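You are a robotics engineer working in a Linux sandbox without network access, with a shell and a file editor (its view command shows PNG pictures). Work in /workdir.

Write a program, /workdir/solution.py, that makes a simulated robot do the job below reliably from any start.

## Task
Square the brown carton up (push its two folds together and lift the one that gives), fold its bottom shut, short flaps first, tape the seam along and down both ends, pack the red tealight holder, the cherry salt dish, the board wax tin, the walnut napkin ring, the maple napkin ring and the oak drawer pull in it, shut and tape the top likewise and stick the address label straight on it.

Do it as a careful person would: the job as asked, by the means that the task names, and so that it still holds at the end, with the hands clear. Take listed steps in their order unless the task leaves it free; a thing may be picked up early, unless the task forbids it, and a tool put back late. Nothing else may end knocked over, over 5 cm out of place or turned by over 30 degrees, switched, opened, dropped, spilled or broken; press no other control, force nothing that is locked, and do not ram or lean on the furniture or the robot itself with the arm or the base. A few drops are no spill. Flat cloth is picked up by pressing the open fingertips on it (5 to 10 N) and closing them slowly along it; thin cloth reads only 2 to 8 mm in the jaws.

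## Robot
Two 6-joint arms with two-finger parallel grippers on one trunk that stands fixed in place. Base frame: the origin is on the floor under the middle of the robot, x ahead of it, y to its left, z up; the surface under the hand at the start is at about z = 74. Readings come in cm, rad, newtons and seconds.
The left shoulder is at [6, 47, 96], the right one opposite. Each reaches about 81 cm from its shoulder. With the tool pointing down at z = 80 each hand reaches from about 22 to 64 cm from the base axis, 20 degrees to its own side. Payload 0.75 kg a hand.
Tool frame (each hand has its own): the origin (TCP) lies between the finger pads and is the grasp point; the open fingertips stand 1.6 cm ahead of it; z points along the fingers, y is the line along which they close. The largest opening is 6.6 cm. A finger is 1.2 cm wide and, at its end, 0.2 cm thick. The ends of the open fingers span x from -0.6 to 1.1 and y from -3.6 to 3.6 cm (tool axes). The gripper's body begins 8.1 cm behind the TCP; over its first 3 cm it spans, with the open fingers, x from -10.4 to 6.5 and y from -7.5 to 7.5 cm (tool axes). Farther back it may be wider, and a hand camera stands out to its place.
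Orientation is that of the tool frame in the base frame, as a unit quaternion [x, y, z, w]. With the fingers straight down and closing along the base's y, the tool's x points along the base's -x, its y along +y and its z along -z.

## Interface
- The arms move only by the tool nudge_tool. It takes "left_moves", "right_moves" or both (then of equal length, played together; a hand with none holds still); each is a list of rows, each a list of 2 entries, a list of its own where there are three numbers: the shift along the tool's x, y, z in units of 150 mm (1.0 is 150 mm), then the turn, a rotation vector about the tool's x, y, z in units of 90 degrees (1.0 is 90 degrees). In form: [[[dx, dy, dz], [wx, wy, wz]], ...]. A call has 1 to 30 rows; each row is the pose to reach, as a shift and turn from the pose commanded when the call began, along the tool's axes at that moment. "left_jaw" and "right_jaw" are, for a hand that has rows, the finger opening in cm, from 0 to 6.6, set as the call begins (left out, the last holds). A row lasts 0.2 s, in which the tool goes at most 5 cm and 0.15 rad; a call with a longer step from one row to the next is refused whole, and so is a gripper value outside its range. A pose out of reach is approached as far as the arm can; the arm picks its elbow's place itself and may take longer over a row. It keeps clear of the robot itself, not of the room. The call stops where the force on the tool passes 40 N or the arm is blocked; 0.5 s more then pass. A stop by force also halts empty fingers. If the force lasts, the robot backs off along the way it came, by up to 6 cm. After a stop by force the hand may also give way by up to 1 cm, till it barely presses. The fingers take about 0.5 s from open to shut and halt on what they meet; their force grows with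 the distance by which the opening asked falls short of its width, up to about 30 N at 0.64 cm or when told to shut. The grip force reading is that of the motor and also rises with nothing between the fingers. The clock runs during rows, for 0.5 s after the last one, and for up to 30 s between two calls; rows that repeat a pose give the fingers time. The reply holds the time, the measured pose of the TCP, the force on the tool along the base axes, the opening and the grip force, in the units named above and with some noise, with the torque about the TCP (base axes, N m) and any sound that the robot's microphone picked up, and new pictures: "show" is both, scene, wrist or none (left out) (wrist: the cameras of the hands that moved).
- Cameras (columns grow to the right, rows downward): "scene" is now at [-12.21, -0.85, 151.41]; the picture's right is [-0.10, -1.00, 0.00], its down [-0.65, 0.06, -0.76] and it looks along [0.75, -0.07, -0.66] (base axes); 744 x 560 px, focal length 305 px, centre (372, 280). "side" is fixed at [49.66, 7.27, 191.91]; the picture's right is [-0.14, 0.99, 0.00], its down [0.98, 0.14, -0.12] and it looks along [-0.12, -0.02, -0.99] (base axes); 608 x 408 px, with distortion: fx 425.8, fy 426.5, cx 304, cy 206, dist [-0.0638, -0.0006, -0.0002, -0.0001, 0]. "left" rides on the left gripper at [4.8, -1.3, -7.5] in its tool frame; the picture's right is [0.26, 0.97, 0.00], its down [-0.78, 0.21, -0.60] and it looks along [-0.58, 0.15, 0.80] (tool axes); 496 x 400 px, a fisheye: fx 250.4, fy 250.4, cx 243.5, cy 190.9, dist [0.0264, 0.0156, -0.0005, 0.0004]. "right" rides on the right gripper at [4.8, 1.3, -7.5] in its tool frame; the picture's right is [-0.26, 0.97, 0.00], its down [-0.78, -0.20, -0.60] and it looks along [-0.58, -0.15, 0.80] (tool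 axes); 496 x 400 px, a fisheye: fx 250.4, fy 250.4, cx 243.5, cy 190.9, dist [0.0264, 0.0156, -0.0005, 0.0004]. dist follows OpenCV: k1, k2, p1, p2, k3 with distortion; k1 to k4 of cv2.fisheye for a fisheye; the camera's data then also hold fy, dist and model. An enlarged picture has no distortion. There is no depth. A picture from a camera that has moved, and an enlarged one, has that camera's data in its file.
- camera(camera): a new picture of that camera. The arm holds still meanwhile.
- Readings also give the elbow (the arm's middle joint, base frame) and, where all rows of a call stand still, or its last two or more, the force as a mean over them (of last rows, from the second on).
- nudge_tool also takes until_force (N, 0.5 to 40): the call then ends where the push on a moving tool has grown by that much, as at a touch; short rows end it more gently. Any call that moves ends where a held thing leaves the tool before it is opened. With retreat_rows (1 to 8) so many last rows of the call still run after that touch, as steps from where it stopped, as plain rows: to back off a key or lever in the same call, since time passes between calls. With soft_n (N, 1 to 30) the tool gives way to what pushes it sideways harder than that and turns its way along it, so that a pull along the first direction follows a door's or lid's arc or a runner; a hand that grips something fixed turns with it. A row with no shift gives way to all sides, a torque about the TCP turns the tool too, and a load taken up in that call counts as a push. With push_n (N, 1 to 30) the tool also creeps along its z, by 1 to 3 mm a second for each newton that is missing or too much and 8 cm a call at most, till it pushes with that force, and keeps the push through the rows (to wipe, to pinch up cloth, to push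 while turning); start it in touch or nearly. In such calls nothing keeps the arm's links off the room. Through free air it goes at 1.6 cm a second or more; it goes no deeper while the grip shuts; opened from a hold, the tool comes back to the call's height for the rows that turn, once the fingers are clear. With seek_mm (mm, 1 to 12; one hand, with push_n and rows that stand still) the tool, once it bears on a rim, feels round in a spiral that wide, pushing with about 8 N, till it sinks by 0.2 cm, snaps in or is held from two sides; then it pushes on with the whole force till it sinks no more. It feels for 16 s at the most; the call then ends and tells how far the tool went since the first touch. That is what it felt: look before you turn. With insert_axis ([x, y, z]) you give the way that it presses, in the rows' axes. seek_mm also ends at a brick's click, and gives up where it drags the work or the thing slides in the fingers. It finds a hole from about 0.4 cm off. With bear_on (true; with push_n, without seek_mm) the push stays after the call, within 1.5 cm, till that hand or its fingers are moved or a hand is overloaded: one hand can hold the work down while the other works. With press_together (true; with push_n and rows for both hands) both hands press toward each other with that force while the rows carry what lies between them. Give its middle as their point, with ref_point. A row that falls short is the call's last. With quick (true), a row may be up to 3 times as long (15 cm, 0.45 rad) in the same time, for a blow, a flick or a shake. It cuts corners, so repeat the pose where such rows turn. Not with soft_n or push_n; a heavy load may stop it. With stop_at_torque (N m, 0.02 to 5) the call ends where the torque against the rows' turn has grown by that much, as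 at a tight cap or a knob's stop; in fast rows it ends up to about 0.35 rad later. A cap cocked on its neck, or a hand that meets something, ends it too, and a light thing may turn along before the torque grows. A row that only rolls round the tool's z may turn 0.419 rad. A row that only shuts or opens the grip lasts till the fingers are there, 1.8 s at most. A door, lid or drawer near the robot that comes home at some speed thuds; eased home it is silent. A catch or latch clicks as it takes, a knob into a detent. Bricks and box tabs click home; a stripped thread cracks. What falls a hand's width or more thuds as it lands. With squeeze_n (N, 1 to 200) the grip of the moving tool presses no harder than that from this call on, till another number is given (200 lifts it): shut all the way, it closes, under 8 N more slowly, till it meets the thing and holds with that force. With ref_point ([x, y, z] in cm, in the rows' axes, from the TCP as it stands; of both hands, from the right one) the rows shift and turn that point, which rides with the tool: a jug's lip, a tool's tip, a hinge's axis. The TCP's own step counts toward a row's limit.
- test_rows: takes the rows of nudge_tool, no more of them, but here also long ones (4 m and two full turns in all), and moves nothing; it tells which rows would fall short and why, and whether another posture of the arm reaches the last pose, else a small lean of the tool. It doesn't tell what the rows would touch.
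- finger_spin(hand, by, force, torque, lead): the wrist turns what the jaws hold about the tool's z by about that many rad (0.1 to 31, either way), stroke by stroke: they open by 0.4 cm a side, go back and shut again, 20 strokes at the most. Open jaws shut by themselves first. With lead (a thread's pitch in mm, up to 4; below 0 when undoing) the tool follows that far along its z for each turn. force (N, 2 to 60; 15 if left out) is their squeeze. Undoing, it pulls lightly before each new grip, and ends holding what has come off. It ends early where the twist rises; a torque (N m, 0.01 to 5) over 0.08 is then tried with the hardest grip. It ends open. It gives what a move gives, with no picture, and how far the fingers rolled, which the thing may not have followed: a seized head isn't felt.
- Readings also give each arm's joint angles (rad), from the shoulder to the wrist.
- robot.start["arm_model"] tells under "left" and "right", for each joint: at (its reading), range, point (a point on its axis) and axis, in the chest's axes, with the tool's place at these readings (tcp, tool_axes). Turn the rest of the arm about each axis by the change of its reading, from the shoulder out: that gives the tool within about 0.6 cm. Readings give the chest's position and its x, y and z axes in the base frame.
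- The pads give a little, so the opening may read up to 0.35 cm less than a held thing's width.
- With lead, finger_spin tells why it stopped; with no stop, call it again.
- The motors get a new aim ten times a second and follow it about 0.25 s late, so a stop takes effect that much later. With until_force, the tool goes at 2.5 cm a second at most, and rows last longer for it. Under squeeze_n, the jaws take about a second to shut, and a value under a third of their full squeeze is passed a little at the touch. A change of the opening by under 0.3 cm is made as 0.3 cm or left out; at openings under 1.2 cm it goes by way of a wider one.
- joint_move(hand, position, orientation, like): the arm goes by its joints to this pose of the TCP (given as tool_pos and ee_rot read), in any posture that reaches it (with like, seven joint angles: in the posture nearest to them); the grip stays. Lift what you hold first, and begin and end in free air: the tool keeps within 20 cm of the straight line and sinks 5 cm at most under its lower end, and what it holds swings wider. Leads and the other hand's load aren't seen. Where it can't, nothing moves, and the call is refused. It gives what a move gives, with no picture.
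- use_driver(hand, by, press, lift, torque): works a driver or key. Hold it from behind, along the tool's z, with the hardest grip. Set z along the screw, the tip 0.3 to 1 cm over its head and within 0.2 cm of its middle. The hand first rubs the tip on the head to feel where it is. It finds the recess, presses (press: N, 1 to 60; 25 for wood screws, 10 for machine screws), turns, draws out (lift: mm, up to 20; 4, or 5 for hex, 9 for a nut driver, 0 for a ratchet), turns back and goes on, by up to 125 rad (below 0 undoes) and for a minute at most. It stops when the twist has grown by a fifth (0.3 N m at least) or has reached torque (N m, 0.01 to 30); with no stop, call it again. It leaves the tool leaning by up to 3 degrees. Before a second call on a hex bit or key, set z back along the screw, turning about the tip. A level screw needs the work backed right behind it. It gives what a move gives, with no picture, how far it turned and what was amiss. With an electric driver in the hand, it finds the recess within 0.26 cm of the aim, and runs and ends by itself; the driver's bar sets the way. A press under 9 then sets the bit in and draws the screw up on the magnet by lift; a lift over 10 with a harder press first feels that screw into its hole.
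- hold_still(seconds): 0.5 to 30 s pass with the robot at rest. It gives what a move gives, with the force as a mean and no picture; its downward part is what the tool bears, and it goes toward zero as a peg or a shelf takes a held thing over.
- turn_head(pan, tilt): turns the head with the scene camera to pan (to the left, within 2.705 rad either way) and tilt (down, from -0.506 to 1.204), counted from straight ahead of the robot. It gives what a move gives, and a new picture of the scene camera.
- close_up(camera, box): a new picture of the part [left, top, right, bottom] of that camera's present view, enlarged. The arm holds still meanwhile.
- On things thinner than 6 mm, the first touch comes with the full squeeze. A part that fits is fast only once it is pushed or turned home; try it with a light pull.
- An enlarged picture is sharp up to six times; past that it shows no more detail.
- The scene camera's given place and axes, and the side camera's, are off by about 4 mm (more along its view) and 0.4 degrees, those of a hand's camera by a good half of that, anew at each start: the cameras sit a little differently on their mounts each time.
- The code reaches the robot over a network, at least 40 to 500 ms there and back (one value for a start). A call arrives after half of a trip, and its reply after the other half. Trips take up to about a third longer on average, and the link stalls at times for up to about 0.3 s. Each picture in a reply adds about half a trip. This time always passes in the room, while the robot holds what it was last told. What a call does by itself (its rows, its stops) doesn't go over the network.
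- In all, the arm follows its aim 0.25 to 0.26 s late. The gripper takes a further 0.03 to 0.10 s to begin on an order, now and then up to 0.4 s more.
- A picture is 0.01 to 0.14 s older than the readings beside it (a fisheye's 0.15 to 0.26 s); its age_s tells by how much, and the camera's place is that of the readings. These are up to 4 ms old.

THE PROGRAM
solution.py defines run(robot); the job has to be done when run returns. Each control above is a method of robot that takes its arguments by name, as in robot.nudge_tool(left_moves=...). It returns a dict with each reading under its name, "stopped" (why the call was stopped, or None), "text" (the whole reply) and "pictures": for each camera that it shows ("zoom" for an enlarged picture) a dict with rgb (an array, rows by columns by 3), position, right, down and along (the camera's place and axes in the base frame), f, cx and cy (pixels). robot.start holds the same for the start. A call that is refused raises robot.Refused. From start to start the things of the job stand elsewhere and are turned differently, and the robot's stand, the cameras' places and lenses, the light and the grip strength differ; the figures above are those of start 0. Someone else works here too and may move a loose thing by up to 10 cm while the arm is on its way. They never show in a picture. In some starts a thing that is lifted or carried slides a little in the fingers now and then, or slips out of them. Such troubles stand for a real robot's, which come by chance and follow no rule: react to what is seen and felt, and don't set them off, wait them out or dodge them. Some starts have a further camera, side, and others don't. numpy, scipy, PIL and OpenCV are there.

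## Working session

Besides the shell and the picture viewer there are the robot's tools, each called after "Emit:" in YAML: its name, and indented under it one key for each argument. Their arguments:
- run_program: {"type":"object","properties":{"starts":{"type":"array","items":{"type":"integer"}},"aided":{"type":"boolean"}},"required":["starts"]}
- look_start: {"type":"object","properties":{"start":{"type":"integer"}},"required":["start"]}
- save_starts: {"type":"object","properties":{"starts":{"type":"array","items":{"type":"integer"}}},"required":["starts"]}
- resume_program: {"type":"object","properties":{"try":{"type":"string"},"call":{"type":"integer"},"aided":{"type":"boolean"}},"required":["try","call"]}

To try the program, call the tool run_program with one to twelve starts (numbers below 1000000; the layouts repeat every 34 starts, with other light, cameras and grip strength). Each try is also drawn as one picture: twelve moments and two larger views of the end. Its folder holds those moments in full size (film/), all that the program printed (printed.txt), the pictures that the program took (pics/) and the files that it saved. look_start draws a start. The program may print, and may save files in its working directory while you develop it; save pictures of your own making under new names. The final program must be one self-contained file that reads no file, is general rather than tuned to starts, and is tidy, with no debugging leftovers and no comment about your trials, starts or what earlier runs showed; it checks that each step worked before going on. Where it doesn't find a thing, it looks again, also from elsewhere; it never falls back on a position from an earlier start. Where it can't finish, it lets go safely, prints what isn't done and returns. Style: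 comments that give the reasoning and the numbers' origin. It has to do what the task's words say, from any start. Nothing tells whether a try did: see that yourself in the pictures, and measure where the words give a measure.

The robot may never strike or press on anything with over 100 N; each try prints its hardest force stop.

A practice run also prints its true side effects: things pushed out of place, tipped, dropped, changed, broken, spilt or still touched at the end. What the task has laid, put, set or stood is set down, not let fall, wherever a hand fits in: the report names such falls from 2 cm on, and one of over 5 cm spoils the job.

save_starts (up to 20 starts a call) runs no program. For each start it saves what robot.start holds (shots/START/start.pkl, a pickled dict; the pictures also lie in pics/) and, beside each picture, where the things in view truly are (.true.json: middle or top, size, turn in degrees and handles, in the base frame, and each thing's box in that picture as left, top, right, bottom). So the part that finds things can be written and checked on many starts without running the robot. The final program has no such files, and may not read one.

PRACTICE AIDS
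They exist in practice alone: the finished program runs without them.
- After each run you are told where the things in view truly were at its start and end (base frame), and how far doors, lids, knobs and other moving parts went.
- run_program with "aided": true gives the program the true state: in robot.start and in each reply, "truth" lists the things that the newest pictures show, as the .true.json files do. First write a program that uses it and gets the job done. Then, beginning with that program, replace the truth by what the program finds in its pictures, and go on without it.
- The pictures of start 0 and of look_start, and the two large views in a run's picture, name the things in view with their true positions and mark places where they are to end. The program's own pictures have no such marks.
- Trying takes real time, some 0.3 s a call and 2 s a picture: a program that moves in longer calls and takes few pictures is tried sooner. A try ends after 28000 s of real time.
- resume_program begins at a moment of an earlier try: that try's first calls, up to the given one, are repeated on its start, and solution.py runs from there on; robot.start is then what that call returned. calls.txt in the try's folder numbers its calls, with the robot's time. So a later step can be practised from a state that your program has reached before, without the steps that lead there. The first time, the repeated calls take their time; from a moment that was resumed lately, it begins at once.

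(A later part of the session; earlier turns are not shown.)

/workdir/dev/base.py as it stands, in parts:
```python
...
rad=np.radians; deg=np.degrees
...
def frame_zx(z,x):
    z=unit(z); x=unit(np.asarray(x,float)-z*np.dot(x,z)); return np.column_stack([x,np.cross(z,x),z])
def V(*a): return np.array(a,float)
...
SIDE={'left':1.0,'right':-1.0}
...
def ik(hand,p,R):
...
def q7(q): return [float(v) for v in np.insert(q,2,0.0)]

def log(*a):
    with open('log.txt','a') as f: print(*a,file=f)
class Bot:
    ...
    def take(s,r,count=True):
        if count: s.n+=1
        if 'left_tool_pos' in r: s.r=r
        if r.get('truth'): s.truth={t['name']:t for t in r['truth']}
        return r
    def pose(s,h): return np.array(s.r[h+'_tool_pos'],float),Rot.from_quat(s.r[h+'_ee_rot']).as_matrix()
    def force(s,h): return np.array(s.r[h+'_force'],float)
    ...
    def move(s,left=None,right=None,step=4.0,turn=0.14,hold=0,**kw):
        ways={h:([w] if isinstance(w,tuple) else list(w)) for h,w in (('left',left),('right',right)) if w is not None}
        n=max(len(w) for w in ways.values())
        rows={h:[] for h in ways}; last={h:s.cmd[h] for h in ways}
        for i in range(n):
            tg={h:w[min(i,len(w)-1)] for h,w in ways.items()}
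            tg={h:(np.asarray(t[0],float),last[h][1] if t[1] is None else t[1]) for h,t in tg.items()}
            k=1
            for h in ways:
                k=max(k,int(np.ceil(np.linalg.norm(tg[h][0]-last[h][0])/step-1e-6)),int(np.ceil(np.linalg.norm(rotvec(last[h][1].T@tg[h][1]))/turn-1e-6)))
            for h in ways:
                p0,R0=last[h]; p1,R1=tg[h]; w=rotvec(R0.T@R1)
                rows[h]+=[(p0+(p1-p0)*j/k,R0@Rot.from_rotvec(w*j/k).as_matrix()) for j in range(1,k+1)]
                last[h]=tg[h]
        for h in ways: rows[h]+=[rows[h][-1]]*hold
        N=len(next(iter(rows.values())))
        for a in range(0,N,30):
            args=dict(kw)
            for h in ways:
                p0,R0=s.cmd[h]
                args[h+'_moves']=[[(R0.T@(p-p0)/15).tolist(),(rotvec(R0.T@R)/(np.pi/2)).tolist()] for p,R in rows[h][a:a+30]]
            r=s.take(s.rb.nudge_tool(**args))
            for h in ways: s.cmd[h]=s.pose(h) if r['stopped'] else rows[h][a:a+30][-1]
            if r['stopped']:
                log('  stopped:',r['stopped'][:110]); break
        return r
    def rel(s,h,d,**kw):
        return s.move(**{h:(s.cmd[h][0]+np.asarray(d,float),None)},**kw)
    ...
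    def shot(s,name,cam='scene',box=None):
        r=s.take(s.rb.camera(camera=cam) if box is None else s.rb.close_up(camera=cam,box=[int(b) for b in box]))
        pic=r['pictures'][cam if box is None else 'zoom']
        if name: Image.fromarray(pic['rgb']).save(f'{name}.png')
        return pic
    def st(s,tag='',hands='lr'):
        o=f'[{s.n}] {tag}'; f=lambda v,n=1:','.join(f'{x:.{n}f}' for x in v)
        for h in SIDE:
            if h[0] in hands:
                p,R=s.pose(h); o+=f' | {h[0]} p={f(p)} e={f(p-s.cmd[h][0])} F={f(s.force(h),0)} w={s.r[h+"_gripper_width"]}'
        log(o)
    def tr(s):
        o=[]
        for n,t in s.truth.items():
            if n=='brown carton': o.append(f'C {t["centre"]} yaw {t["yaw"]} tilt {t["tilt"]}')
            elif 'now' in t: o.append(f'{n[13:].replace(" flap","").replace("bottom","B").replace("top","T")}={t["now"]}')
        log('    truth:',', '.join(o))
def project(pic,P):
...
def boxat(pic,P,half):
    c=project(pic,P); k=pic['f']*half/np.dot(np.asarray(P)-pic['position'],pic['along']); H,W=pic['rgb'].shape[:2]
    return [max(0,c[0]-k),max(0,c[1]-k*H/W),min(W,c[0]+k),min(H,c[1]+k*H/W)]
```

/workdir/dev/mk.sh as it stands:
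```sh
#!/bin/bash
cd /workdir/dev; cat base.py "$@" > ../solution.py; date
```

View /tmp/m.png

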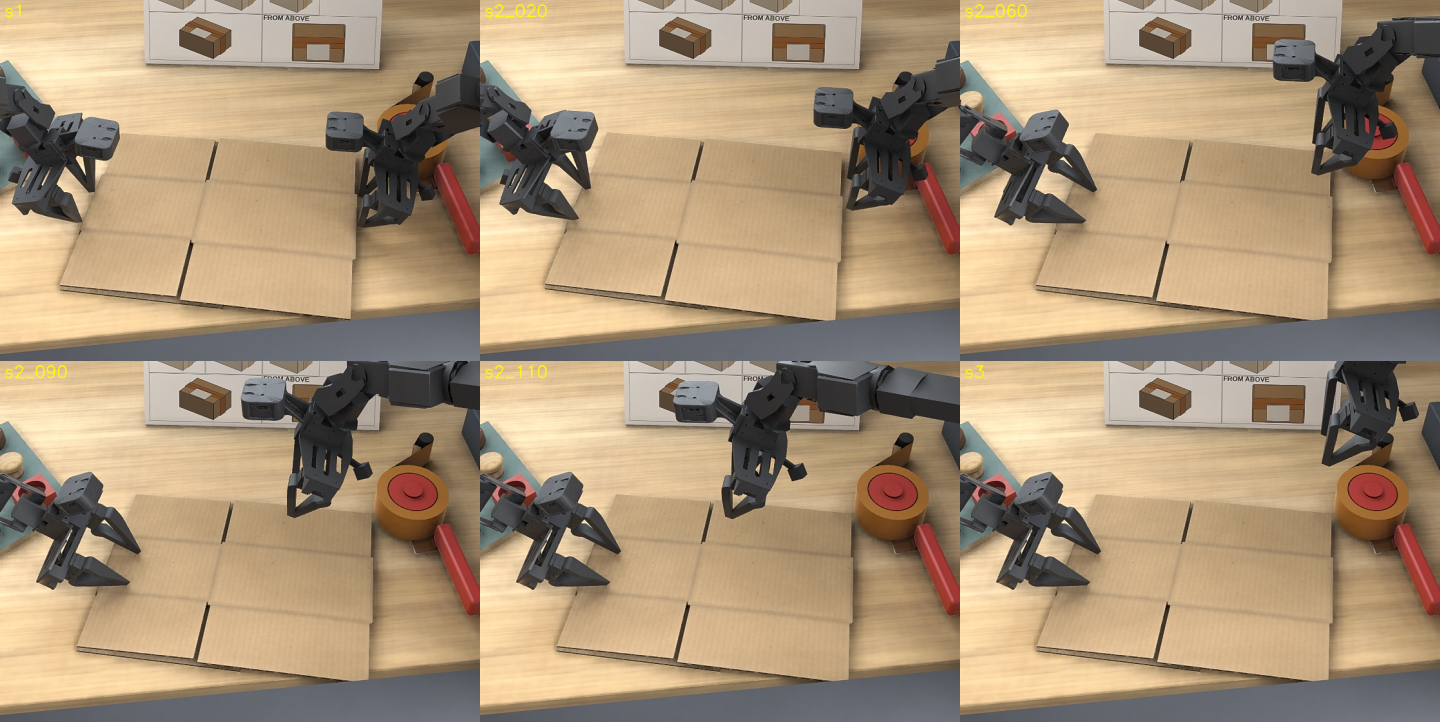

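```bash
cd /workdir/dev; python3 - <<'E'
s=open('base.py').read()
s=s.replace("log('  stopped:',r['stopped'][:110])","log('  stopped:',r['stopped'].replace('stopped in ','').replace('the force on the tool ','').replace('changed by as much as was asked','TOUCH').split(';')[0][:150])")
s=s.replace("""o.append(f'C {t["centre"]} yaw {t["yaw"]} tilt {t["tilt"]}')""","""o.insert(0,f'C {t["centre"]} yaw {t["yaw"]:.0f} tilt {t["tilt"]}')""")
s=s.replace("""elif 'now' in t: o.append(f'{n[13:].replace(" flap","").replace("bottom","B").replace("top","T")}={t["now"]}')""","""elif 'now' in t: o.append(''.join(w[0] for w in n[13:].replace(" flap","").replace("bottom","B").replace("top","T").split())+f'={t["now"]:.0f}')""")
s=s.replace("log('    truth:',', '.join(o))","log('    T:',' '.join(sorted(o)))")
s+='''
def tip(p,R,y=0.0,x=0.0): return (np.asarray(p,float)-R@V(x,y,1.6),R)
'''
open('base.py','w').write(s)
E
cat > e2.py <<'E'
def run(robot):
    b=Bot(robot)
    c=b.truth['brown carton']; a=rad(c['yaw']); u=V(np.cos(a),np.sin(a),0); v=np.cross(Z,u)
    c0=V(*c['centre']); c0[2]=74; A=c0-11*u; B=c0+11*u; C=B+16*u
    def RLf(t): return frame_zx(-Z*np.cos(t)+u*np.sin(t),-v)
    def RRf(t): return frame_zx(-Z*np.cos(t)-u*np.sin(t),-v)
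    RL=RLf(rad(22)); RR=RRf(rad(25)); yo=3.3*np.sign(RR[:,1]@u)
    b.move(left=tip(A-2*u+12*Z,RL),right=tip(C+2*u+12*Z,RR,yo),left_jaw=0,right_jaw=6.6)
    b.move(left=tip(A-2*u+2*Z,RL),right=tip(C+2*u+2*Z,RR,yo)); b.st()
    for h in SIDE:
        b.rel(h,-4*Z,until_force=8); b.st('down',h[0])
    b.shot('h0','right')
    b.rel('left',2.2*u); b.st('left in'); 
    sc=b.shot(None); box=boxat(sc,B+8*Z,32); b.tr()
    b.rel('right',-5*u,until_force=12); b.st('right in'); b.tr()
    b.shot('h1','right'); b.shot('s1','scene',box)
    pl=b.cmd['left'][0]+RL@V(0,0,1.6); pr=b.cmd['right'][0]+RR@V(0,yo,1.6)
    for t in (0,5,10,20,30,45,60,75,90,100,110):
        th=rad(t); sh=u*np.clip((t-20)/50,0,1)*6
        RL2=RLf(rad(22+np.clip((t-20)/50,0,1)*28)); RR2=RRf(rad(25+np.clip((t-5)/30,0,1)*30))
        b.move(left=tip(pl+sh,RL2),right=tip(pr+16*((np.cos(th)-1)*u+np.sin(th)*Z)-(0.6+min(t,30)/30*1.0)*u+sh,RR2,yo),step=1.5); b.st(f'th {t}')
        if t in (20,60,90,110): b.shot(f's2_{t:03d}','scene',box)
        b.tr()
    b.rel('right',6*u+3*Z); b.st('release'); b.tr()
    b.rel('right',8*u+8*Z); b.shot('s3','scene',box); b.tr()
    b.take(robot.hold_still(seconds=10)); b.tr()
E
./mk.sh e2.py
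```

```text
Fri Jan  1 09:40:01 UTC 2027
```

Emit:
run_program:
  starts: [0]
  aided: true

```text
start 0: the program ran to its end; ended at 40 s after 29 calls; force stops 1, the hardest at 45 N; side effects: none; picture: runs/006_start0/film.png
truly, at the start (base frame, cm): brown carton middle [39.8, 10.6, 74.2], turned -98.0 degrees; red tealight holder middle [53.3, 31.2, 76.9], turned 126.0 degrees; brown carton inside top [35.4, 11.3, 82.3], turned -98.0 degrees; cherry salt dish middle [62.1, 48.6, 76.7], turned 126.0 degrees; board wax tin middle [48.1, 38.3, 76.3], turned 126.0 degrees; walnut napkin ring middle [67.3, 41.5, 76.7], turned 126.0 degrees; maple napkin ring middle [55.1, 43.5, 76.7], turned 126.0 degrees; oak drawer pull middle [60.3, 36.3, 76.9], turned 126.0 degrees; address label middle [55.0, -46.5, 81.5], turned -88.0 degrees; brown carton back bottom flap middle [28.6, -3.9, 75.1], turned to 0.0 degrees (shut 90.0, open 0.0); brown carton back wall middle [37.6, -5.2, 75.1], turned to 178.0 degrees (shut 90.0, open 0.0); brown carton front bottom flap middle [30.8, 11.9, 74.2], turned to 0.0 degrees (shut 90.0, open 0.0); brown carton left bottom flap middle [31.6, 14.8, 74.8], turned to 0.0 degrees (shut 90.0, open 0.0); brown carton left wall middle [40.3, 13.6, 74.8], turned to 2.0 degrees (shut 90.0, open 0.0); brown carton back top flap middle [46.7, -6.5, 75.1], turned to 0.0 degrees (shut 90.0, open 0.0); brown carton front top flap middle [48.9, 9.4, 74.2], turned to 0.0 degrees (shut 90.0, open 0.0)
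truly, at the end (base frame, cm): brown carton middle [42.1, 6.6, 74.2], turned -92.0 degrees; red tealight holder middle [53.3, 31.2, 76.9], turned 126.0 degrees; brown carton inside top [37.6, 6.7, 82.4], turned -92.0 degrees; cherry salt dish middle [62.1, 48.6, 76.7], turned 126.0 degrees; board wax tin middle [48.1, 38.3, 76.3], turned 126.0 degrees; walnut napkin ring middle [67.3, 41.5, 76.7], turned 126.0 degrees; maple napkin ring middle [55.1, 43.5, 76.7], turned 126.0 degrees; oak drawer pull middle [60.3, 36.3, 76.9], turned 126.0 degrees; address label middle [55.0, -46.5, 81.5], turned -88.0 degrees; brown carton left wall middle [42.1, 9.6, 74.8], turned to 2.0 degrees (shut 90.0, open 0.0); brown carton left bottom flap middle [33.4, 9.8, 74.8], turned to 0.4 degrees (shut 90.0, open 0.0); brown carton left top flap middle [50.9, 9.3, 74.8], turned to 0.4 degrees (shut 90.0, open 0.0); brown carton front bottom flap middle [32.9, 6.8, 74.2], turned to -0.0 degrees (shut 90.0, open 0.0); brown carton front top flap middle [51.2, 6.3, 74.2], turned to 0.0 degrees (shut 90.0, open 0.0); order board middle [57.7, 39.9, 74.6], turned 126.0 degrees; brown carton back wall middle [41.6, -9.4, 75.1], turned to 178.0 degrees (shut 90.0, open 0.0)
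truly, parts that move: brown carton back bottom flap turns from 90 (shut) to 0 (open) degrees: 0 at the start, 0 to 0 on the way, 0 at the end; brown carton back wall turns from 90 (shut) to 0 (open) degrees: 178 at the start, 178 to 178 on the way, 178 at the end; brown carton front bottom flap turns from 90 (shut) to 0 (open) degrees: 0 at the start, 0 to 0 on the way, -0 at the end; brown carton left bottom flap turns from 90 (shut) to 0 (open) degrees: 0 at the start, 0 to 0.4 on the way, 0.4 at the end; brown carton left wall turns from 90 (shut) to 0 (open) degrees: 2 at the start, 2 to 2 on the way, 2 at the end; brown carton back top flap turns from 90 (shut) to 0 (open) degrees: 0 at the start, 0 to 0 on the way, 0 at the end; brown carton front top flap turns from 90 (shut) to 0 (open) degrees: 0 at the start, 0 to 0 on the way, 0 at the end; brown carton left top flap turns from 90 (shut) to 0 (open) degrees: 0 at the start, 0 to 0.4 on the way, 0.4 at the end
```

```bash
cd /workdir; dev/L; python3 dev/util.py 4 400 'h*.png' 's[1-3]*.png'
```

```text
runs/006_start0
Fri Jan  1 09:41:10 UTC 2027
[2]  | l p=42.0,24.0,78.1 e=0.3,-0.0,0.6 F=1,-0,2 w=0.0 | r p=35.9,-15.4,79.3 e=-0.2,0.4,0.4 F=0,1,1 w=6.6
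  stopped: row 1 (left hand): TOUCH
[3] down | l p=41.9,24.1,75.8 e=0.0,0.0,0.0 F=-2,0,6 w=0.0
  stopped: row 1 (right hand): TOUCH
[4] down | r p=36.0,-15.4,76.6 e=0.0,0.0,0.0 F=1,1,3 w=6.53
[6] left in | l p=41.6,21.9,76.2 e=-0.1,-0.1,0.4 F=-2,1,2 w=0.0 | r p=36.0,-15.4,76.6 e=0.0,0.0,0.0 F=-0,-0,3 w=6.58
    T: C [39.8, 10.2, 74.2] yaw -98 tilt 0 bw=178 lB=0 lT=0 lw=2 rB=-0 rT=-0 rw=2
  stopped: row 2 (right hand): TOUCH
[8] right in | l p=41.8,22.1,76.1 e=0.2,0.2,0.3 F=0,0,1 w=0.0 | r p=36.6,-13.6,76.7 e=0.0,0.0,0.0 F=2,1,3 w=6.58
    T: C [40.0, 10.4, 74.2] yaw -98 tilt 0 bT=0 bw=178 lB=0 lw=2 rB=-0 rT=-0 rw=2
[11] th 0 | l p=41.8,22.1,76.2 e=0.2,0.2,0.3 F=-0,1,1 w=0.0 | r p=36.4,-13.4,76.6 e=-0.3,-0.5,-0.0 F=-4,-3,1 w=6.6
    T: C [40.0, 10.4, 74.2] yaw -98 tilt 0 bB=0 bT=0 bw=178 lB=0 lT=0 lw=2 rB=-0
[12] th 5 | l p=41.8,22.1,76.2 e=0.2,0.2,0.3 F=0,-1,1 w=0.0 | r p=36.0,-13.5,76.8 e=-0.8,-0.7,-1.3 F=-0,-0,-4 w=6.6
    T: C [40.0, 10.4, 74.2] yaw -98 tilt 0 bB=0 bT=0 bw=178 lB=0 lT=0 lw=2 rB=-0
[13] th 10 | l p=42.0,22.4,76.1 e=0.4,0.5,0.3 F=1,3,3 w=0.0 | r p=36.7,-13.5,78.5 e=-0.1,-0.8,-1.1 F=2,-2,-4 w=6.6
    T: C [40.4, 10.7, 74.6] yaw -97 tilt 2 bB=0 bT=0 bw=178 lB=0 lT=0 lw=2 rB=-0
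[14] th 20 | l p=42.1,22.6,76.1 e=0.5,0.7,0.3 F=0,4,3 w=0.0 | r p=36.6,-12.7,81.8 e=-0.2,-0.5,-0.8 F=3,1,-3 w=6.6
    T: C [40.5, 11.0, 75.8] yaw -97 tilt 9 bB=0 bT=0 bw=178 lB=0 lT=0 lw=2 rB=-0
[16] th 30 | l p=42.0,21.0,76.5 e=0.6,0.1,0.8 F=0,1,1 w=0.0 | r p=36.4,-12.7,84.6 e=-0.4,-0.3,-0.8 F=2,2,-3 w=6.6
    T: C [40.4, 9.2, 77.2] yaw -96 tilt 14 bB=0 bT=0 bw=178 lB=0 lT=0 lw=2 rB=-0
[17] th 45 | l p=41.6,19.4,76.4 e=0.3,0.1,0.8 F=-0,0,1 w=0.0 | r p=36.6,-12.2,88.1 e=-0.3,-0.1,-0.6 F=3,2,-2 w=6.6
    T: C [40.0, 7.5, 78.4] yaw -95 tilt 20 bB=0 bT=0 bw=178 lB=0 lT=0 lw=2 rB=-0
[18] th 60 | l p=41.2,17.9,76.0 e=0.2,0.2,0.6 F=-1,1,0 w=0.0 | r p=36.3,-10.9,90.1 e=-0.7,-0.4,-1.2 F=-0,-0,-2 w=6.6
    T: C [39.5, 6.0, 79.2] yaw -95 tilt 25 bB=0 bT=0 bw=178 lB=0 lw=2 rB=-0 rw=2
[20] th 75 | l p=41.3,17.2,75.7 e=0.4,0.6,0.4 F=-1,3,0 w=0.0 | r p=37.0,-8.6,92.0 e=-0.4,-0.7,-0.9 F=-1,-4,-0 w=6.6
    T: C [39.7, 5.8, 80.1] yaw -94 tilt 31 bB=0 bT=0 bw=178 lB=0 lw=2 rB=-0 rw=2
[21] th 90 | l p=42.5,19.0,75.4 e=1.7,2.4,0.0 F=1,12,0 w=0.0 | r p=39.3,-5.9,93.3 e=1.3,-2.1,-0.1 F=-6,-18,7 w=6.6
    T: C [41.3, 7.9, 80.4] yaw -93 tilt 35 bB=0 bT=0 bw=178 lB=0 lw=2 rB=-0 rw=2
[23] th 100 | l p=43.0,19.8,75.4 e=2.1,3.2,-0.0 F=-2,20,5 w=0.0 | r p=41.9,-4.9,93.9 e=3.5,-3.8,0.7 F=-7,-32,18 w=6.6
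    T: C [42.3, 8.8, 80.6] yaw -89 tilt 36 bB=0 bT=0 bw=178 lB=0 lw=2 rB=-0 rw=2
  stopped: row 2 (right hand): passed its limit at 45 N (the readings are from after the stop)
[24] th 110 | l p=43.1,20.2,75.4 e=0.0,0.0,0.0 F=-0,2,2 w=0.0 | r p=43.1,-5.0,93.5 e=0.0,0.0,0.0 F=3,-0,1 w=6.6
    T: C [42.7, 9.1, 80.4] yaw -88 tilt 35 bB=0 bT=0 bw=178 lB=0 lw=2 rB=-0 rw=2
[26] release | l p=43.0,20.0,75.4 e=-0.1,-0.2,0.0 F=-0,0,1 w=0.0 | r p=42.0,-10.7,96.5 e=-0.3,0.2,-0.1 F=4,3,-2 w=6.6
    T: C [42.3, 7.3, 80.4] yaw -90 tilt 35 bT=0 bw=178 lB=0 lT=0 lw=2 rB=-0 rw=2
    T: C [42.1, 6.6, 74.2] yaw -92 tilt 0 bw=178 fB=-0 fT=0 lB=0 lT=0 lw=2
    T: C [42.1, 6.6, 74.2] yaw -92 tilt 0 bw=178 fB=-0 fT=0 lB=0 lT=0 lw=2
8
```

View /tmp/m.png

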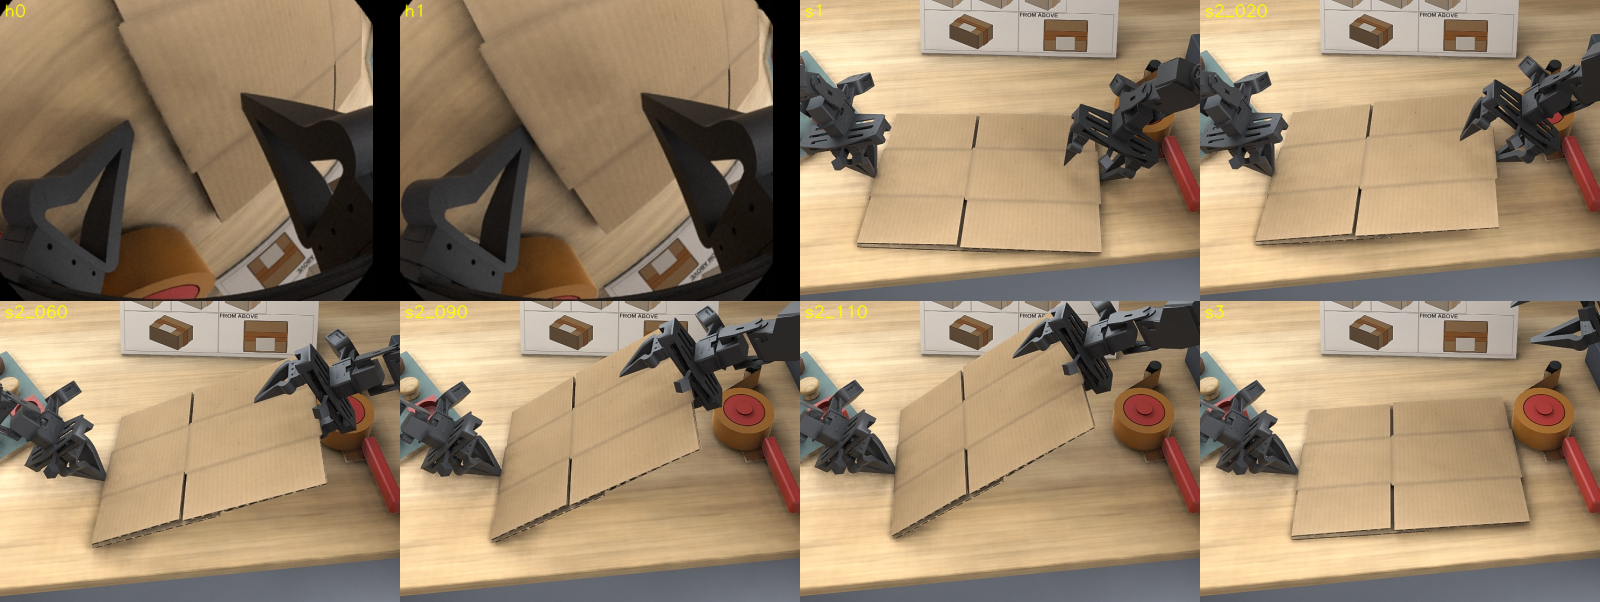

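```bash
cd /workdir/dev; cat > e2.py <<'E'
def run(robot):
    b=Bot(robot)
    c=b.truth['brown carton']; a=rad(c['yaw']); u=V(np.cos(a),np.sin(a),0); v=np.cross(Z,u)
    c0=V(*c['centre']); c0[2]=74; A=c0-11*u; B=c0+11*u; C=B+16*u
    def RLf(t): return frame_zx(-Z*np.cos(t)+u*np.sin(t),-v)
    def RRf(t): return frame_zx(-Z*np.cos(t)-u*np.sin(t),-v)
    RL=RLf(rad(35)); RR=RRf(rad(25)); yo=3.3*np.sign(RR[:,1]@u)
    b.move(left=tip(A-2*u+12*Z,RL),right=tip(C+2*u+12*Z,RR,yo),left_jaw=0,right_jaw=6.6)
    b.move(left=tip(A-2*u+2*Z,RL),right=tip(C+2*u+2*Z,RR,yo)); b.st()
    for h in SIDE:
        b.rel(h,-4*Z,until_force=8); b.st('down',h[0])
    b.move(left=(b.cmd['left'][0]+2*u,None),right=(b.cmd['right'][0]-2*u,None)); b.st('in'); 
    sc=b.shot(None); box=boxat(sc,B+8*Z,32); b.tr()
    for i in range(12):
        r=b.move(left=(b.cmd['left'][0]+0.6*u,None),right=(b.cmd['right'][0]-0.6*u,None),hold=2); b.st(f'sq {i}'); b.tr()
        if i in (3,7,11): b.shot(f's{i:02d}','scene',box); b.shot(f'h{i:02d}','left')
        if r['stopped']: break
    log(json.dumps([t for t in b.truth.values() if 'wall' in t['name']]))
E
./mk.sh e2.py
```

```text
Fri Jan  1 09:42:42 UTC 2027
```

Emit:
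run_program:
  starts: [0]
  aided: true

```text
start 0: the program ran to its end; ended at 15 s after 13 calls; force stops 1, the hardest at 42 N; side effects: carton is still touched; carton right is still touched; picture: runs/007_start0/film.png
truly, at the start (base frame, cm): brown carton middle [39.8, 10.6, 74.2], turned -98.0 degrees; red tealight holder middle [53.3, 31.2, 76.9], turned 126.0 degrees; brown carton inside top [35.4, 11.3, 82.3], turned -98.0 degrees; cherry salt dish middle [62.1, 48.6, 76.7], turned 126.0 degrees; board wax tin middle [48.1, 38.3, 76.3], turned 126.0 degrees; walnut napkin ring middle [67.3, 41.5, 76.7], turned 126.0 degrees; maple napkin ring middle [55.1, 43.5, 76.7], turned 126.0 degrees; oak drawer pull middle [60.3, 36.3, 76.9], turned 126.0 degrees; address label middle [55.0, -46.5, 81.5], turned -88.0 degrees; brown carton back bottom flap middle [28.6, -3.9, 75.1], turned to 0.0 degrees (shut 90.0, open 0.0); brown carton back wall middle [37.6, -5.2, 75.1], turned to 178.0 degrees (shut 90.0, open 0.0); brown carton front bottom flap middle [30.8, 11.9, 74.2], turned to 0.0 degrees (shut 90.0, open 0.0); brown carton left bottom flap middle [31.6, 14.8, 74.8], turned to 0.0 degrees (shut 90.0, open 0.0); brown carton left wall middle [40.3, 13.6, 74.8], turned to 2.0 degrees (shut 90.0, open 0.0); brown carton back top flap middle [46.7, -6.5, 75.1], turned to 0.0 degrees (shut 90.0, open 0.0); brown carton front top flap middle [48.9, 9.4, 74.2], turned to 0.0 degrees (shut 90.0, open 0.0)
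truly, at the end (base frame, cm): brown carton middle [40.7, 10.7, 74.2], turned -98.0 degrees; red tealight holder middle [53.3, 31.2, 76.9], turned 126.0 degrees; brown carton inside top [36.3, 11.3, 82.4], turned -98.0 degrees; cherry salt dish middle [62.1, 48.6, 76.7], turned 126.0 degrees; board wax tin middle [48.1, 38.3, 76.3], turned 126.0 degrees; walnut napkin ring middle [67.3, 41.5, 76.7], turned 126.0 degrees; maple napkin ring middle [55.1, 43.5, 76.7], turned 126.0 degrees; oak drawer pull middle [60.3, 36.3, 76.9], turned 126.0 degrees; address label middle [55.0, -46.5, 81.5], turned -88.0 degrees; brown carton back wall middle [38.6, -5.2, 75.2], turned to 178.0 degrees (shut 90.0, open 0.0); brown carton left wall middle [41.1, 13.7, 74.9], turned to 2.0 degrees (shut 90.0, open 0.0); brown carton right bottom flap middle [29.6, -7.0, 74.5], turned to -0.0 degrees (shut 90.0, open 0.0); brown carton back top flap middle [47.7, -6.4, 75.2], turned to 0.0 degrees (shut 90.0, open 0.0); brown carton left bottom flap middle [32.5, 14.8, 74.9], turned to 0.0 degrees (shut 90.0, open 0.0); brown carton left top flap middle [49.8, 12.5, 74.9], turned to 0.0 degrees (shut 90.0, open 0.0); brown carton back bottom flap middle [29.6, -4.0, 75.2], turned to 0.0 degrees (shut 90.0, open 0.0)
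truly, parts that move: brown carton back bottom flap turns from 90 (shut) to 0 (open) degrees: 0 at the start, 0 to 0 on the way, 0 at the end; brown carton back wall turns from 90 (shut) to 0 (open) degrees: 178 at the start, 178 to 178 on the way, 178 at the end; brown carton front bottom flap turns from 90 (shut) to 0 (open) degrees: 0 at the start, 0 to 0 on the way, 0 at the end; brown carton left bottom flap turns from 90 (shut) to 0 (open) degrees: 0 at the start, 0 to 0 on the way, 0 at the end; brown carton left wall turns from 90 (shut) to 0 (open) degrees: 2 at the start, 2 to 2 on the way, 2 at the end; brown carton back top flap turns from 90 (shut) to 0 (open) degrees: 0 at the start, 0 to 0 on the way, 0 at the end; brown carton front top flap turns from 90 (shut) to 0 (open) degrees: 0 at the start, 0 to 0 on the way, 0 at the end; brown carton left top flap turns from 90 (shut) to 0 (open) degrees: 0 at the start, 0 to 0 on the way, 0 at the end
```

```bash
cd /workdir; dev/L 700; python3 dev/util.py 3 400 'h*.png' 's[0-3]*.png'
```

```text
runs/007_start0
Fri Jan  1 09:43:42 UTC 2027
[2]  | l p=42.0,24.4,77.9 e=0.3,0.0,0.6 F=1,-0,2 w=0.0 | r p=36.0,-15.4,79.4 e=-0.1,0.4,0.5 F=1,1,1 w=6.6
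  stopped: row 1 (left hand): TOUCH
[3] down | l p=41.8,24.5,75.6 e=0.0,0.0,0.0 F=-3,1,5 w=0.0
  stopped: row 1 (right hand): TOUCH
[4] down | r p=36.1,-15.4,76.6 e=0.0,0.0,0.0 F=1,1,3 w=6.53
[5] in | l p=41.4,22.7,75.7 e=-0.1,0.1,0.1 F=-1,2,1 w=0.0 | r p=36.2,-13.8,76.7 e=-0.2,-0.4,0.0 F=-4,-3,2 w=6.6
    T: C [39.7, 10.2, 74.2] yaw -98 tilt 0 bB=0 bT=0 bw=178 fB=0 lB=0 lT=0 lw=2
[7] sq 0 | l p=41.8,22.7,75.7 e=0.4,0.8,0.1 F=-2,6,2 w=0.0 | r p=36.5,-13.6,76.6 e=0.0,-0.8,-0.0 F=-7,-10,9 w=6.6
    T: C [39.8, 10.3, 74.2] yaw -97 tilt 0 bB=0 bT=0 bw=178 fB=0 lB=0 lT=0 lw=2
[8] sq 1 | l p=42.0,22.8,75.7 e=0.7,1.5,0.1 F=-1,9,3 w=0.0 | r p=36.7,-13.5,76.6 e=0.2,-1.2,-0.0 F=-9,-14,11 w=6.6
    T: C [39.9, 10.4, 74.2] yaw -97 tilt 0 bB=0 bT=0 bw=178 fB=0 lB=0 lT=0 lw=2
[9] sq 2 | l p=42.4,22.9,75.7 e=1.1,2.2,0.1 F=-2,12,3 w=0.0 | r p=37.0,-13.4,76.6 e=0.4,-1.7,-0.0 F=-12,-21,17 w=6.6
    T: C [40.2, 10.5, 74.2] yaw -97 tilt 0 bB=0 bT=0 bw=178 fB=0 lB=0 lT=0 lw=2
[10] sq 3 | l p=42.7,22.9,75.7 e=1.5,2.8,0.1 F=-2,16,5 w=0.0 | r p=37.2,-13.3,76.6 e=0.5,-2.2,-0.1 F=-15,-24,20 w=6.6
    T: C [40.4, 10.6, 74.2] yaw -98 tilt 0 bB=0 bT=0 bw=178 fB=0 lB=0 lT=0 lw=2
  stopped: row 2 (right hand): passed its limit at 42 N (the readings are from after the stop)
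[13] sq 4 | l p=42.9,23.1,75.7 e=0.0,0.0,0.0 F=-0,0,-0 w=0.0 | r p=37.4,-13.3,76.6 e=0.0,0.0,0.0 F=1,0,2 w=6.6
    T: C [40.7, 10.7, 74.2] yaw -98 tilt 0 bB=0 bT=0 bw=178 fB=0 lB=0 lT=0 lw=2
[{"name": "brown carton back wall", "centre": [38.6, -5.2, 75.2], "moves": "turns", "axis": [-0.99, 0.13, 0.0], "pivot": [37.2, -16.1, 75.0], "now": 178.0, "shut_open": [90.0, 0.0]}, {"name": "brown carton left wall", "centre": [41.1, 13.7, 74.9], "moves": "turns", "axis": [-0.99, 0.13, 0.0], "pivot": [40.1, 5.7, 75.0], "now": 2.0, "shut_open": [90.0, 0.0]}]
2
```

View /tmp/m.png

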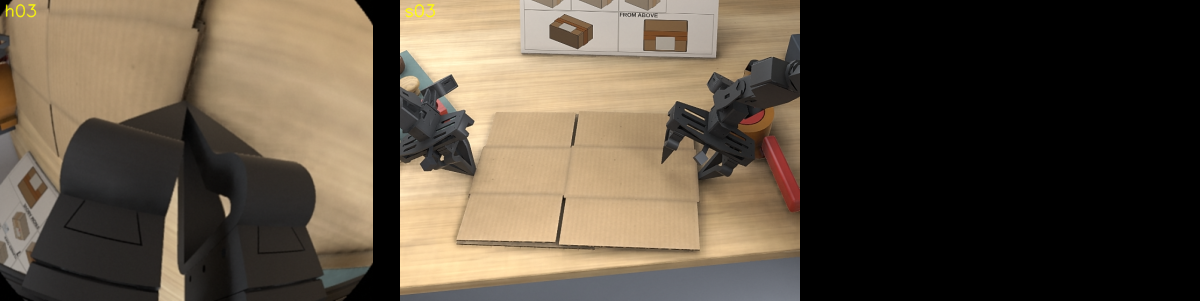

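```bash
cd /workdir/dev; cat >> base.py <<'E'
CAM_AT={'left':V(4.8,-1.3,-7.5),'right':V(4.8,1.3,-7.5)}
E
cat > e3.py <<'E'
def run(robot):
    b=Bot(robot)
    c=b.truth['brown carton']; a=rad(c['yaw']); u=V(np.cos(a),np.sin(a),0); v=np.cross(Z,u)
    c0=V(*c['centre']); c0[2]=74; A=c0-11*u; B=c0+11*u; C=B+16*u
    RL=frame_zx(-Z*np.cos(rad(20))+u*np.sin(rad(20)),-u); RR=frame_zx(-Z*np.cos(rad(10))-u*np.sin(rad(10)),u)
    b.move(left=tip(A-2*u-5*v+12*Z,RL),right=tip(C+2*u-5*v+12*Z,RR),left_jaw=6.6,right_jaw=6.6)
    b.move(left=tip(A-1*u-5*v+1.5*Z,RL),right=tip(C+1*u-5*v+2*Z,RR))
    for h,P in (('left',A),('right',C)):
        p=b.shot('a_'+h,h); b.shot('b_'+h,h,boxat(p,P-5*v+0.5*Z,2.5))
    R=frame_zx(-Z*np.cos(rad(30))+v*np.sin(rad(30)),-v)
    b.move(left=tip(A-2*u-5*v+12*Z,RL),right=tip(C+2*u-5*v+12*Z,RR))
    b.move(left=tip(A-10*v+12*Z,R),right=tip(C-10*v+12*Z,R))
    b.move(left=tip(A-10*v+3*Z,R),right=tip(C-10*v+3*Z,R)); b.st()
    for h,P in (('left',A),('right',C)):
        p=b.shot('c_'+h,h); b.shot('d_'+h,h,boxat(p,P-12*v+0.5*Z,3))
    sc=b.shot(None)
    b.move(left=tip(A-10*v+25*Z-15*u,R),right=tip(C-10*v+25*Z+15*u,R))
    b.shot('e','scene',boxat(sc,B-13*v-3*u,22))
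E
./mk.sh e3.py
```

```text
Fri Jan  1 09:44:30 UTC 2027
```

Emit:
run_program:
  starts: [1]
  aided: true

```text
start 1: the program ran to its end; ended at 18 s after 16 calls; force stops 0; side effects: none; picture: runs/008_start1/film.png
truly, at the start (base frame, cm): brown carton middle [46.4, 7.9, 74.2], turned -90.0 degrees; red tealight holder middle [68.3, 32.9, 76.9], turned -138.0 degrees; brown carton inside top [42.0, 7.8, 82.3], turned -90.0 degrees; cherry salt dish middle [50.1, 39.9, 76.7], turned -138.0 degrees; board wax tin middle [61.8, 27.0, 76.3], turned -138.0 degrees; walnut napkin ring middle [56.6, 45.8, 76.7], turned -138.0 degrees; maple napkin ring middle [55.9, 33.4, 76.7], turned -138.0 degrees; oak drawer pull middle [62.5, 39.4, 76.9], turned -138.0 degrees; address label middle [51.2, -45.9, 81.5], turned -92.0 degrees; brown carton back bottom flap middle [37.4, -8.2, 75.1], turned to 0.0 degrees (shut 90.0, open 0.0); brown carton front bottom flap middle [37.3, 7.8, 74.2], turned to 0.0 degrees (shut 90.0, open 0.0); brown carton left bottom flap middle [37.7, 10.8, 74.8], turned to 0.0 degrees (shut 90.0, open 0.0); brown carton back wall middle [46.5, -8.1, 75.1], turned to 178.0 degrees (shut 90.0, open 0.0); brown carton left wall middle [46.4, 10.9, 74.8], turned to 2.0 degrees (shut 90.0, open 0.0); order board middle [59.2, 36.4, 74.6], turned -138.0 degrees; brown carton back top flap middle [55.6, -8.1, 75.1], turned to 0.0 degrees (shut 90.0, open 0.0)
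truly, at the end (base frame, cm): brown carton middle [46.4, 7.9, 74.2], turned -90.0 degrees; red tealight holder middle [68.3, 32.9, 76.9], turned -138.0 degrees; brown carton inside top [42.0, 7.8, 82.3], turned -90.0 degrees; cherry salt dish middle [50.1, 39.9, 76.7], turned -138.0 degrees; board wax tin middle [61.8, 27.0, 76.3], turned -138.0 degrees; walnut napkin ring middle [56.6, 45.8, 76.7], turned -138.0 degrees; maple napkin ring middle [55.9, 33.4, 76.7], turned -138.0 degrees; oak drawer pull middle [62.5, 39.4, 76.9], turned -138.0 degrees; address label middle [51.2, -45.9, 81.5], turned -92.0 degrees; red tape gun middle [47.8, -27.6, 76.9], turned -2.0 degrees; label feeder middle [54.5, -46.0, 77.7], turned -92.0 degrees; brown carton right bottom flap middle [37.8, -11.2, 74.5], turned to -0.0 degrees (shut 90.0, open 0.0); brown carton left bottom flap middle [37.7, 10.8, 74.8], turned to 0.0 degrees (shut 90.0, open 0.0); order board middle [59.2, 36.4, 74.6], turned -138.0 degrees; brown carton back bottom flap middle [37.4, -8.2, 75.1], turned to 0.0 degrees (shut 90.0, open 0.0); brown carton left wall middle [46.4, 10.9, 74.8], turned to 2.0 degrees (shut 90.0, open 0.0)
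truly, parts that move: brown carton back bottom flap turns from 90 (shut) to 0 (open) degrees: 0 at the start, 0 to 0 on the way, 0 at the end; brown carton front bottom flap turns from 90 (shut) to 0 (open) degrees: 0 at the start, 0 to 0 on the way, 0 at the end; brown carton left bottom flap turns from 90 (shut) to 0 (open) degrees: 0 at the start, 0 to 0 on the way, 0 at the end; brown carton back wall turns from 90 (shut) to 0 (open) degrees: 178 at the start, 178 to 178 on the way, 178 at the end; brown carton left wall turns from 90 (shut) to 0 (open) degrees: 2 at the start, 2 to 2 on the way, 2 at the end; brown carton back top flap turns from 90 (shut) to 0 (open) degrees: 0 at the start, 0 to 0 on the way, 0 at the end; brown carton left top flap turns from 90 (shut) to 0 (open) degrees: 0 at the start, 0 to 0 on the way, 0 at the end; brown carton right bottom flap turns from 90 (shut) to 0 (open) degrees: -0 at the start, -0 to -0 on the way, -0 at the end
```

```bash
cd /workdir; dev/L 700; python3 dev/util.py 3 496 '[a-e]_*.png' e.png
```

```text
runs/008_start1
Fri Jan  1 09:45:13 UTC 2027
[9]  | l p=36.0,18.7,79.0 e=0.4,-0.2,0.6 F=1,-1,2 w=6.6 | r p=35.8,-18.9,79.0 e=0.2,0.2,0.6 F=0,-0,2 w=6.6
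9
```

View /tmp/m.png

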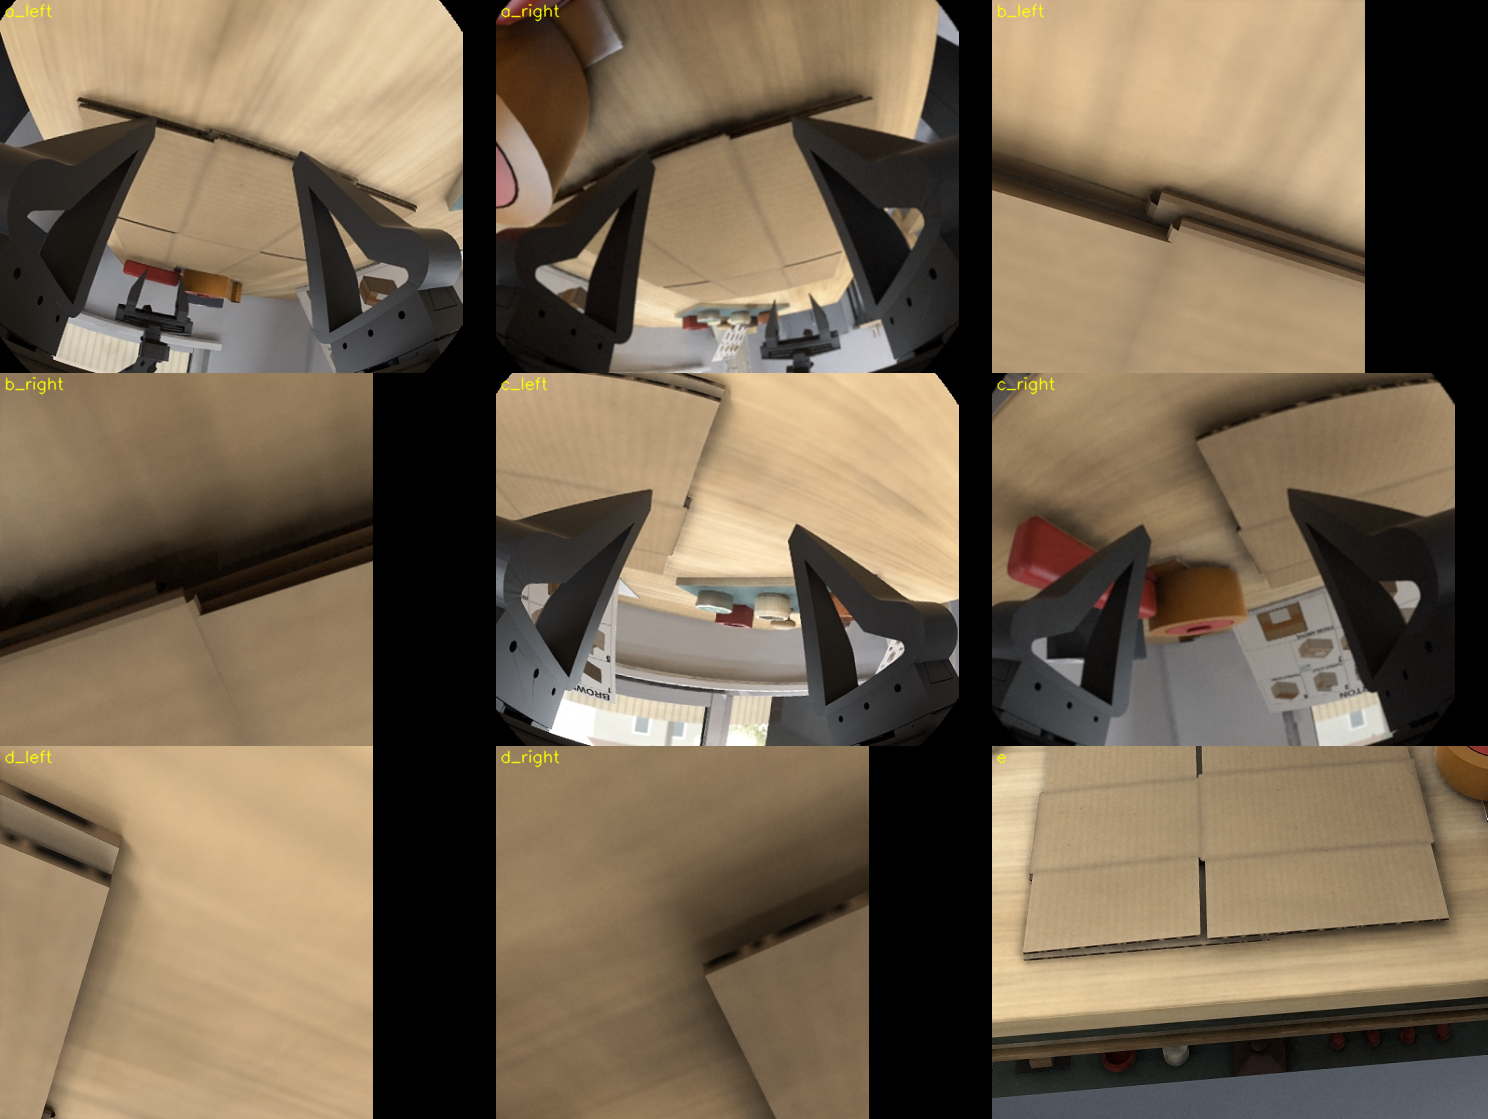

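```bash
cd /workdir/dev; cat > e2.py <<'E'
def run(robot):
    b=Bot(robot)
    c=b.truth['brown carton']; a=rad(c['yaw']); u=V(np.cos(a),np.sin(a),0); v=np.cross(Z,u)
    c0=V(*c['centre']); c0[2]=74; A=c0-11*u; B=c0+11*u; C=B+16*u
    def RLf(t): return frame_zx(-Z*np.cos(t)+u*np.sin(t),-v)
    def RRf(t): return frame_zx(-Z*np.cos(t)-u*np.sin(t),-v)
    RL=RLf(rad(45)); RR=RRf(rad(15))
    b.move(left=tip(A-2*u+12*Z,RL),right=tip(C+2*u+12*Z,RR),left_jaw=0,right_jaw=0)
    b.move(left=tip(A-2*u+2*Z,RL),right=tip(C+2*u+2*Z,RR)); b.st()
    for h in SIDE:
        b.rel(h,-4*Z,until_force=8); b.st('down',h[0])
    z0=b.pose('right')[0][2]
    b.move(left=(b.cmd['left'][0]+2*u-0.15*Z,None),right=(b.cmd['right'][0]-2*u+0.5*Z,None)); b.st('in'); 
    sc=b.shot(None); box=boxat(sc,B+8*Z,32); b.tr()
    for i in range(22):
        fr=b.force('right'); fl=b.force('left'); f=(fr@u-fl@u)/2
        d=np.clip((28-f)/16,-0.3,0.7); up=0.3 if f>20 else np.clip(fr[2]/40,0,0.3)
        r=b.move(left=(b.cmd['left'][0]+d*u+np.clip((fl[2]-5)/60,-.1,.1)*Z,None),right=(b.cmd['right'][0]-0.7*d*u+up*Z,None),hold=2); b.st(f'sq {i}'); b.tr()
        if i in (7,14,21): b.shot(f's{i:02d}','scene',box); b.shot(f'h{i:02d}','right')
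        if r['stopped']: break
    log([b.r[h+'_joint angles'] for h in SIDE],[q7(ik(h,*b.cmd[h])[0].round(3)) for h in SIDE])
E
./mk.sh e2.py
```

```text
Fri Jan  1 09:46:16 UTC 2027
```

Emit:
run_program:
  starts: [1]
  aided: true

```text
start 1: the program ran to its end; ended at 44 s after 34 calls; force stops 0; side effects: order gun was pushed out of place; carton is still touched; carton front top is still touched; picture: runs/009_start1/film.png
truly, at the start (base frame, cm): brown carton middle [46.4, 7.9, 74.2], turned -90.0 degrees; red tealight holder middle [68.3, 32.9, 76.9], turned -138.0 degrees; brown carton inside top [42.0, 7.8, 82.3], turned -90.0 degrees; cherry salt dish middle [50.1, 39.9, 76.7], turned -138.0 degrees; board wax tin middle [61.8, 27.0, 76.3], turned -138.0 degrees; walnut napkin ring middle [56.6, 45.8, 76.7], turned -138.0 degrees; maple napkin ring middle [55.9, 33.4, 76.7], turned -138.0 degrees; oak drawer pull middle [62.5, 39.4, 76.9], turned -138.0 degrees; address label middle [51.2, -45.9, 81.5], turned -92.0 degrees; brown carton back bottom flap middle [37.4, -8.2, 75.1], turned to 0.0 degrees (shut 90.0, open 0.0); brown carton front bottom flap middle [37.3, 7.8, 74.2], turned to 0.0 degrees (shut 90.0, open 0.0); brown carton left bottom flap middle [37.7, 10.8, 74.8], turned to 0.0 degrees (shut 90.0, open 0.0); brown carton back wall middle [46.5, -8.1, 75.1], turned to 178.0 degrees (shut 90.0, open 0.0); brown carton left wall middle [46.4, 10.9, 74.8], turned to 2.0 degrees (shut 90.0, open 0.0); order board middle [59.2, 36.4, 74.6], turned -138.0 degrees; brown carton back top flap middle [55.6, -8.1, 75.1], turned to 0.0 degrees (shut 90.0, open 0.0)
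truly, at the end (base frame, cm): brown carton middle [45.1, -2.8, 74.2], turned -88.0 degrees; red tealight holder middle [68.3, 32.9, 76.9], turned -138.0 degrees; brown carton inside top [40.7, -3.0, 82.4], turned -88.0 degrees; cherry salt dish middle [50.1, 39.9, 76.7], turned -138.0 degrees; board wax tin middle [61.8, 27.0, 76.3], turned -138.0 degrees; walnut napkin ring middle [56.6, 45.8, 76.7], turned -138.0 degrees; maple napkin ring middle [55.9, 33.4, 76.7], turned -138.0 degrees; oak drawer pull middle [62.5, 39.4, 76.9], turned -138.0 degrees; address label middle [51.3, -46.2, 81.5], turned -91.0 degrees; brown carton left top flap middle [53.7, 0.5, 74.8], turned to 0.0 degrees (shut 90.0, open 0.0); brown carton left wall middle [45.0, 0.2, 74.8], turned to 2.0 degrees (shut 90.0, open 0.0); brown carton front top flap middle [54.2, -2.5, 74.2], turned to 0.0 degrees (shut 90.0, open 0.0); brown carton back wall middle [45.8, -18.8, 75.1], turned to 178.0 degrees (shut 90.0, open 0.0); brown carton front bottom flap middle [36.0, -3.2, 74.2], turned to 0.0 degrees (shut 90.0, open 0.0); brown carton back top flap middle [54.9, -18.4, 75.1], turned to 0.0 degrees (shut 90.0, open 0.0); brown carton left bottom flap middle [36.3, -0.2, 74.8], turned to 0.0 degrees (shut 90.0, open 0.0)
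truly, parts that move: brown carton back bottom flap turns from 90 (shut) to 0 (open) degrees: 0 at the start, 0 to 0 on the way, 0 at the end; brown carton front bottom flap turns from 90 (shut) to 0 (open) degrees: 0 at the start, 0 to 0 on the way, 0 at the end; brown carton left bottom flap turns from 90 (shut) to 0 (open) degrees: 0 at the start, 0 to 0 on the way, 0 at the end; brown carton back wall turns from 90 (shut) to 0 (open) degrees: 178 at the start, 178 to 178 on the way, 178 at the end; brown carton left wall turns from 90 (shut) to 0 (open) degrees: 2 at the start, 2 to 2 on the way, 2 at the end; brown carton back top flap turns from 90 (shut) to 0 (open) degrees: 0 at the start, 0 to 0 on the way, 0 at the end; brown carton left top flap turns from 90 (shut) to 0 (open) degrees: 0 at the start, 0 to 0 on the way, 0 at the end; brown carton front top flap turns from 90 (shut) to 0 (open) degrees: 0 at the start, 0 to 0 on the way, 0 at the end
```

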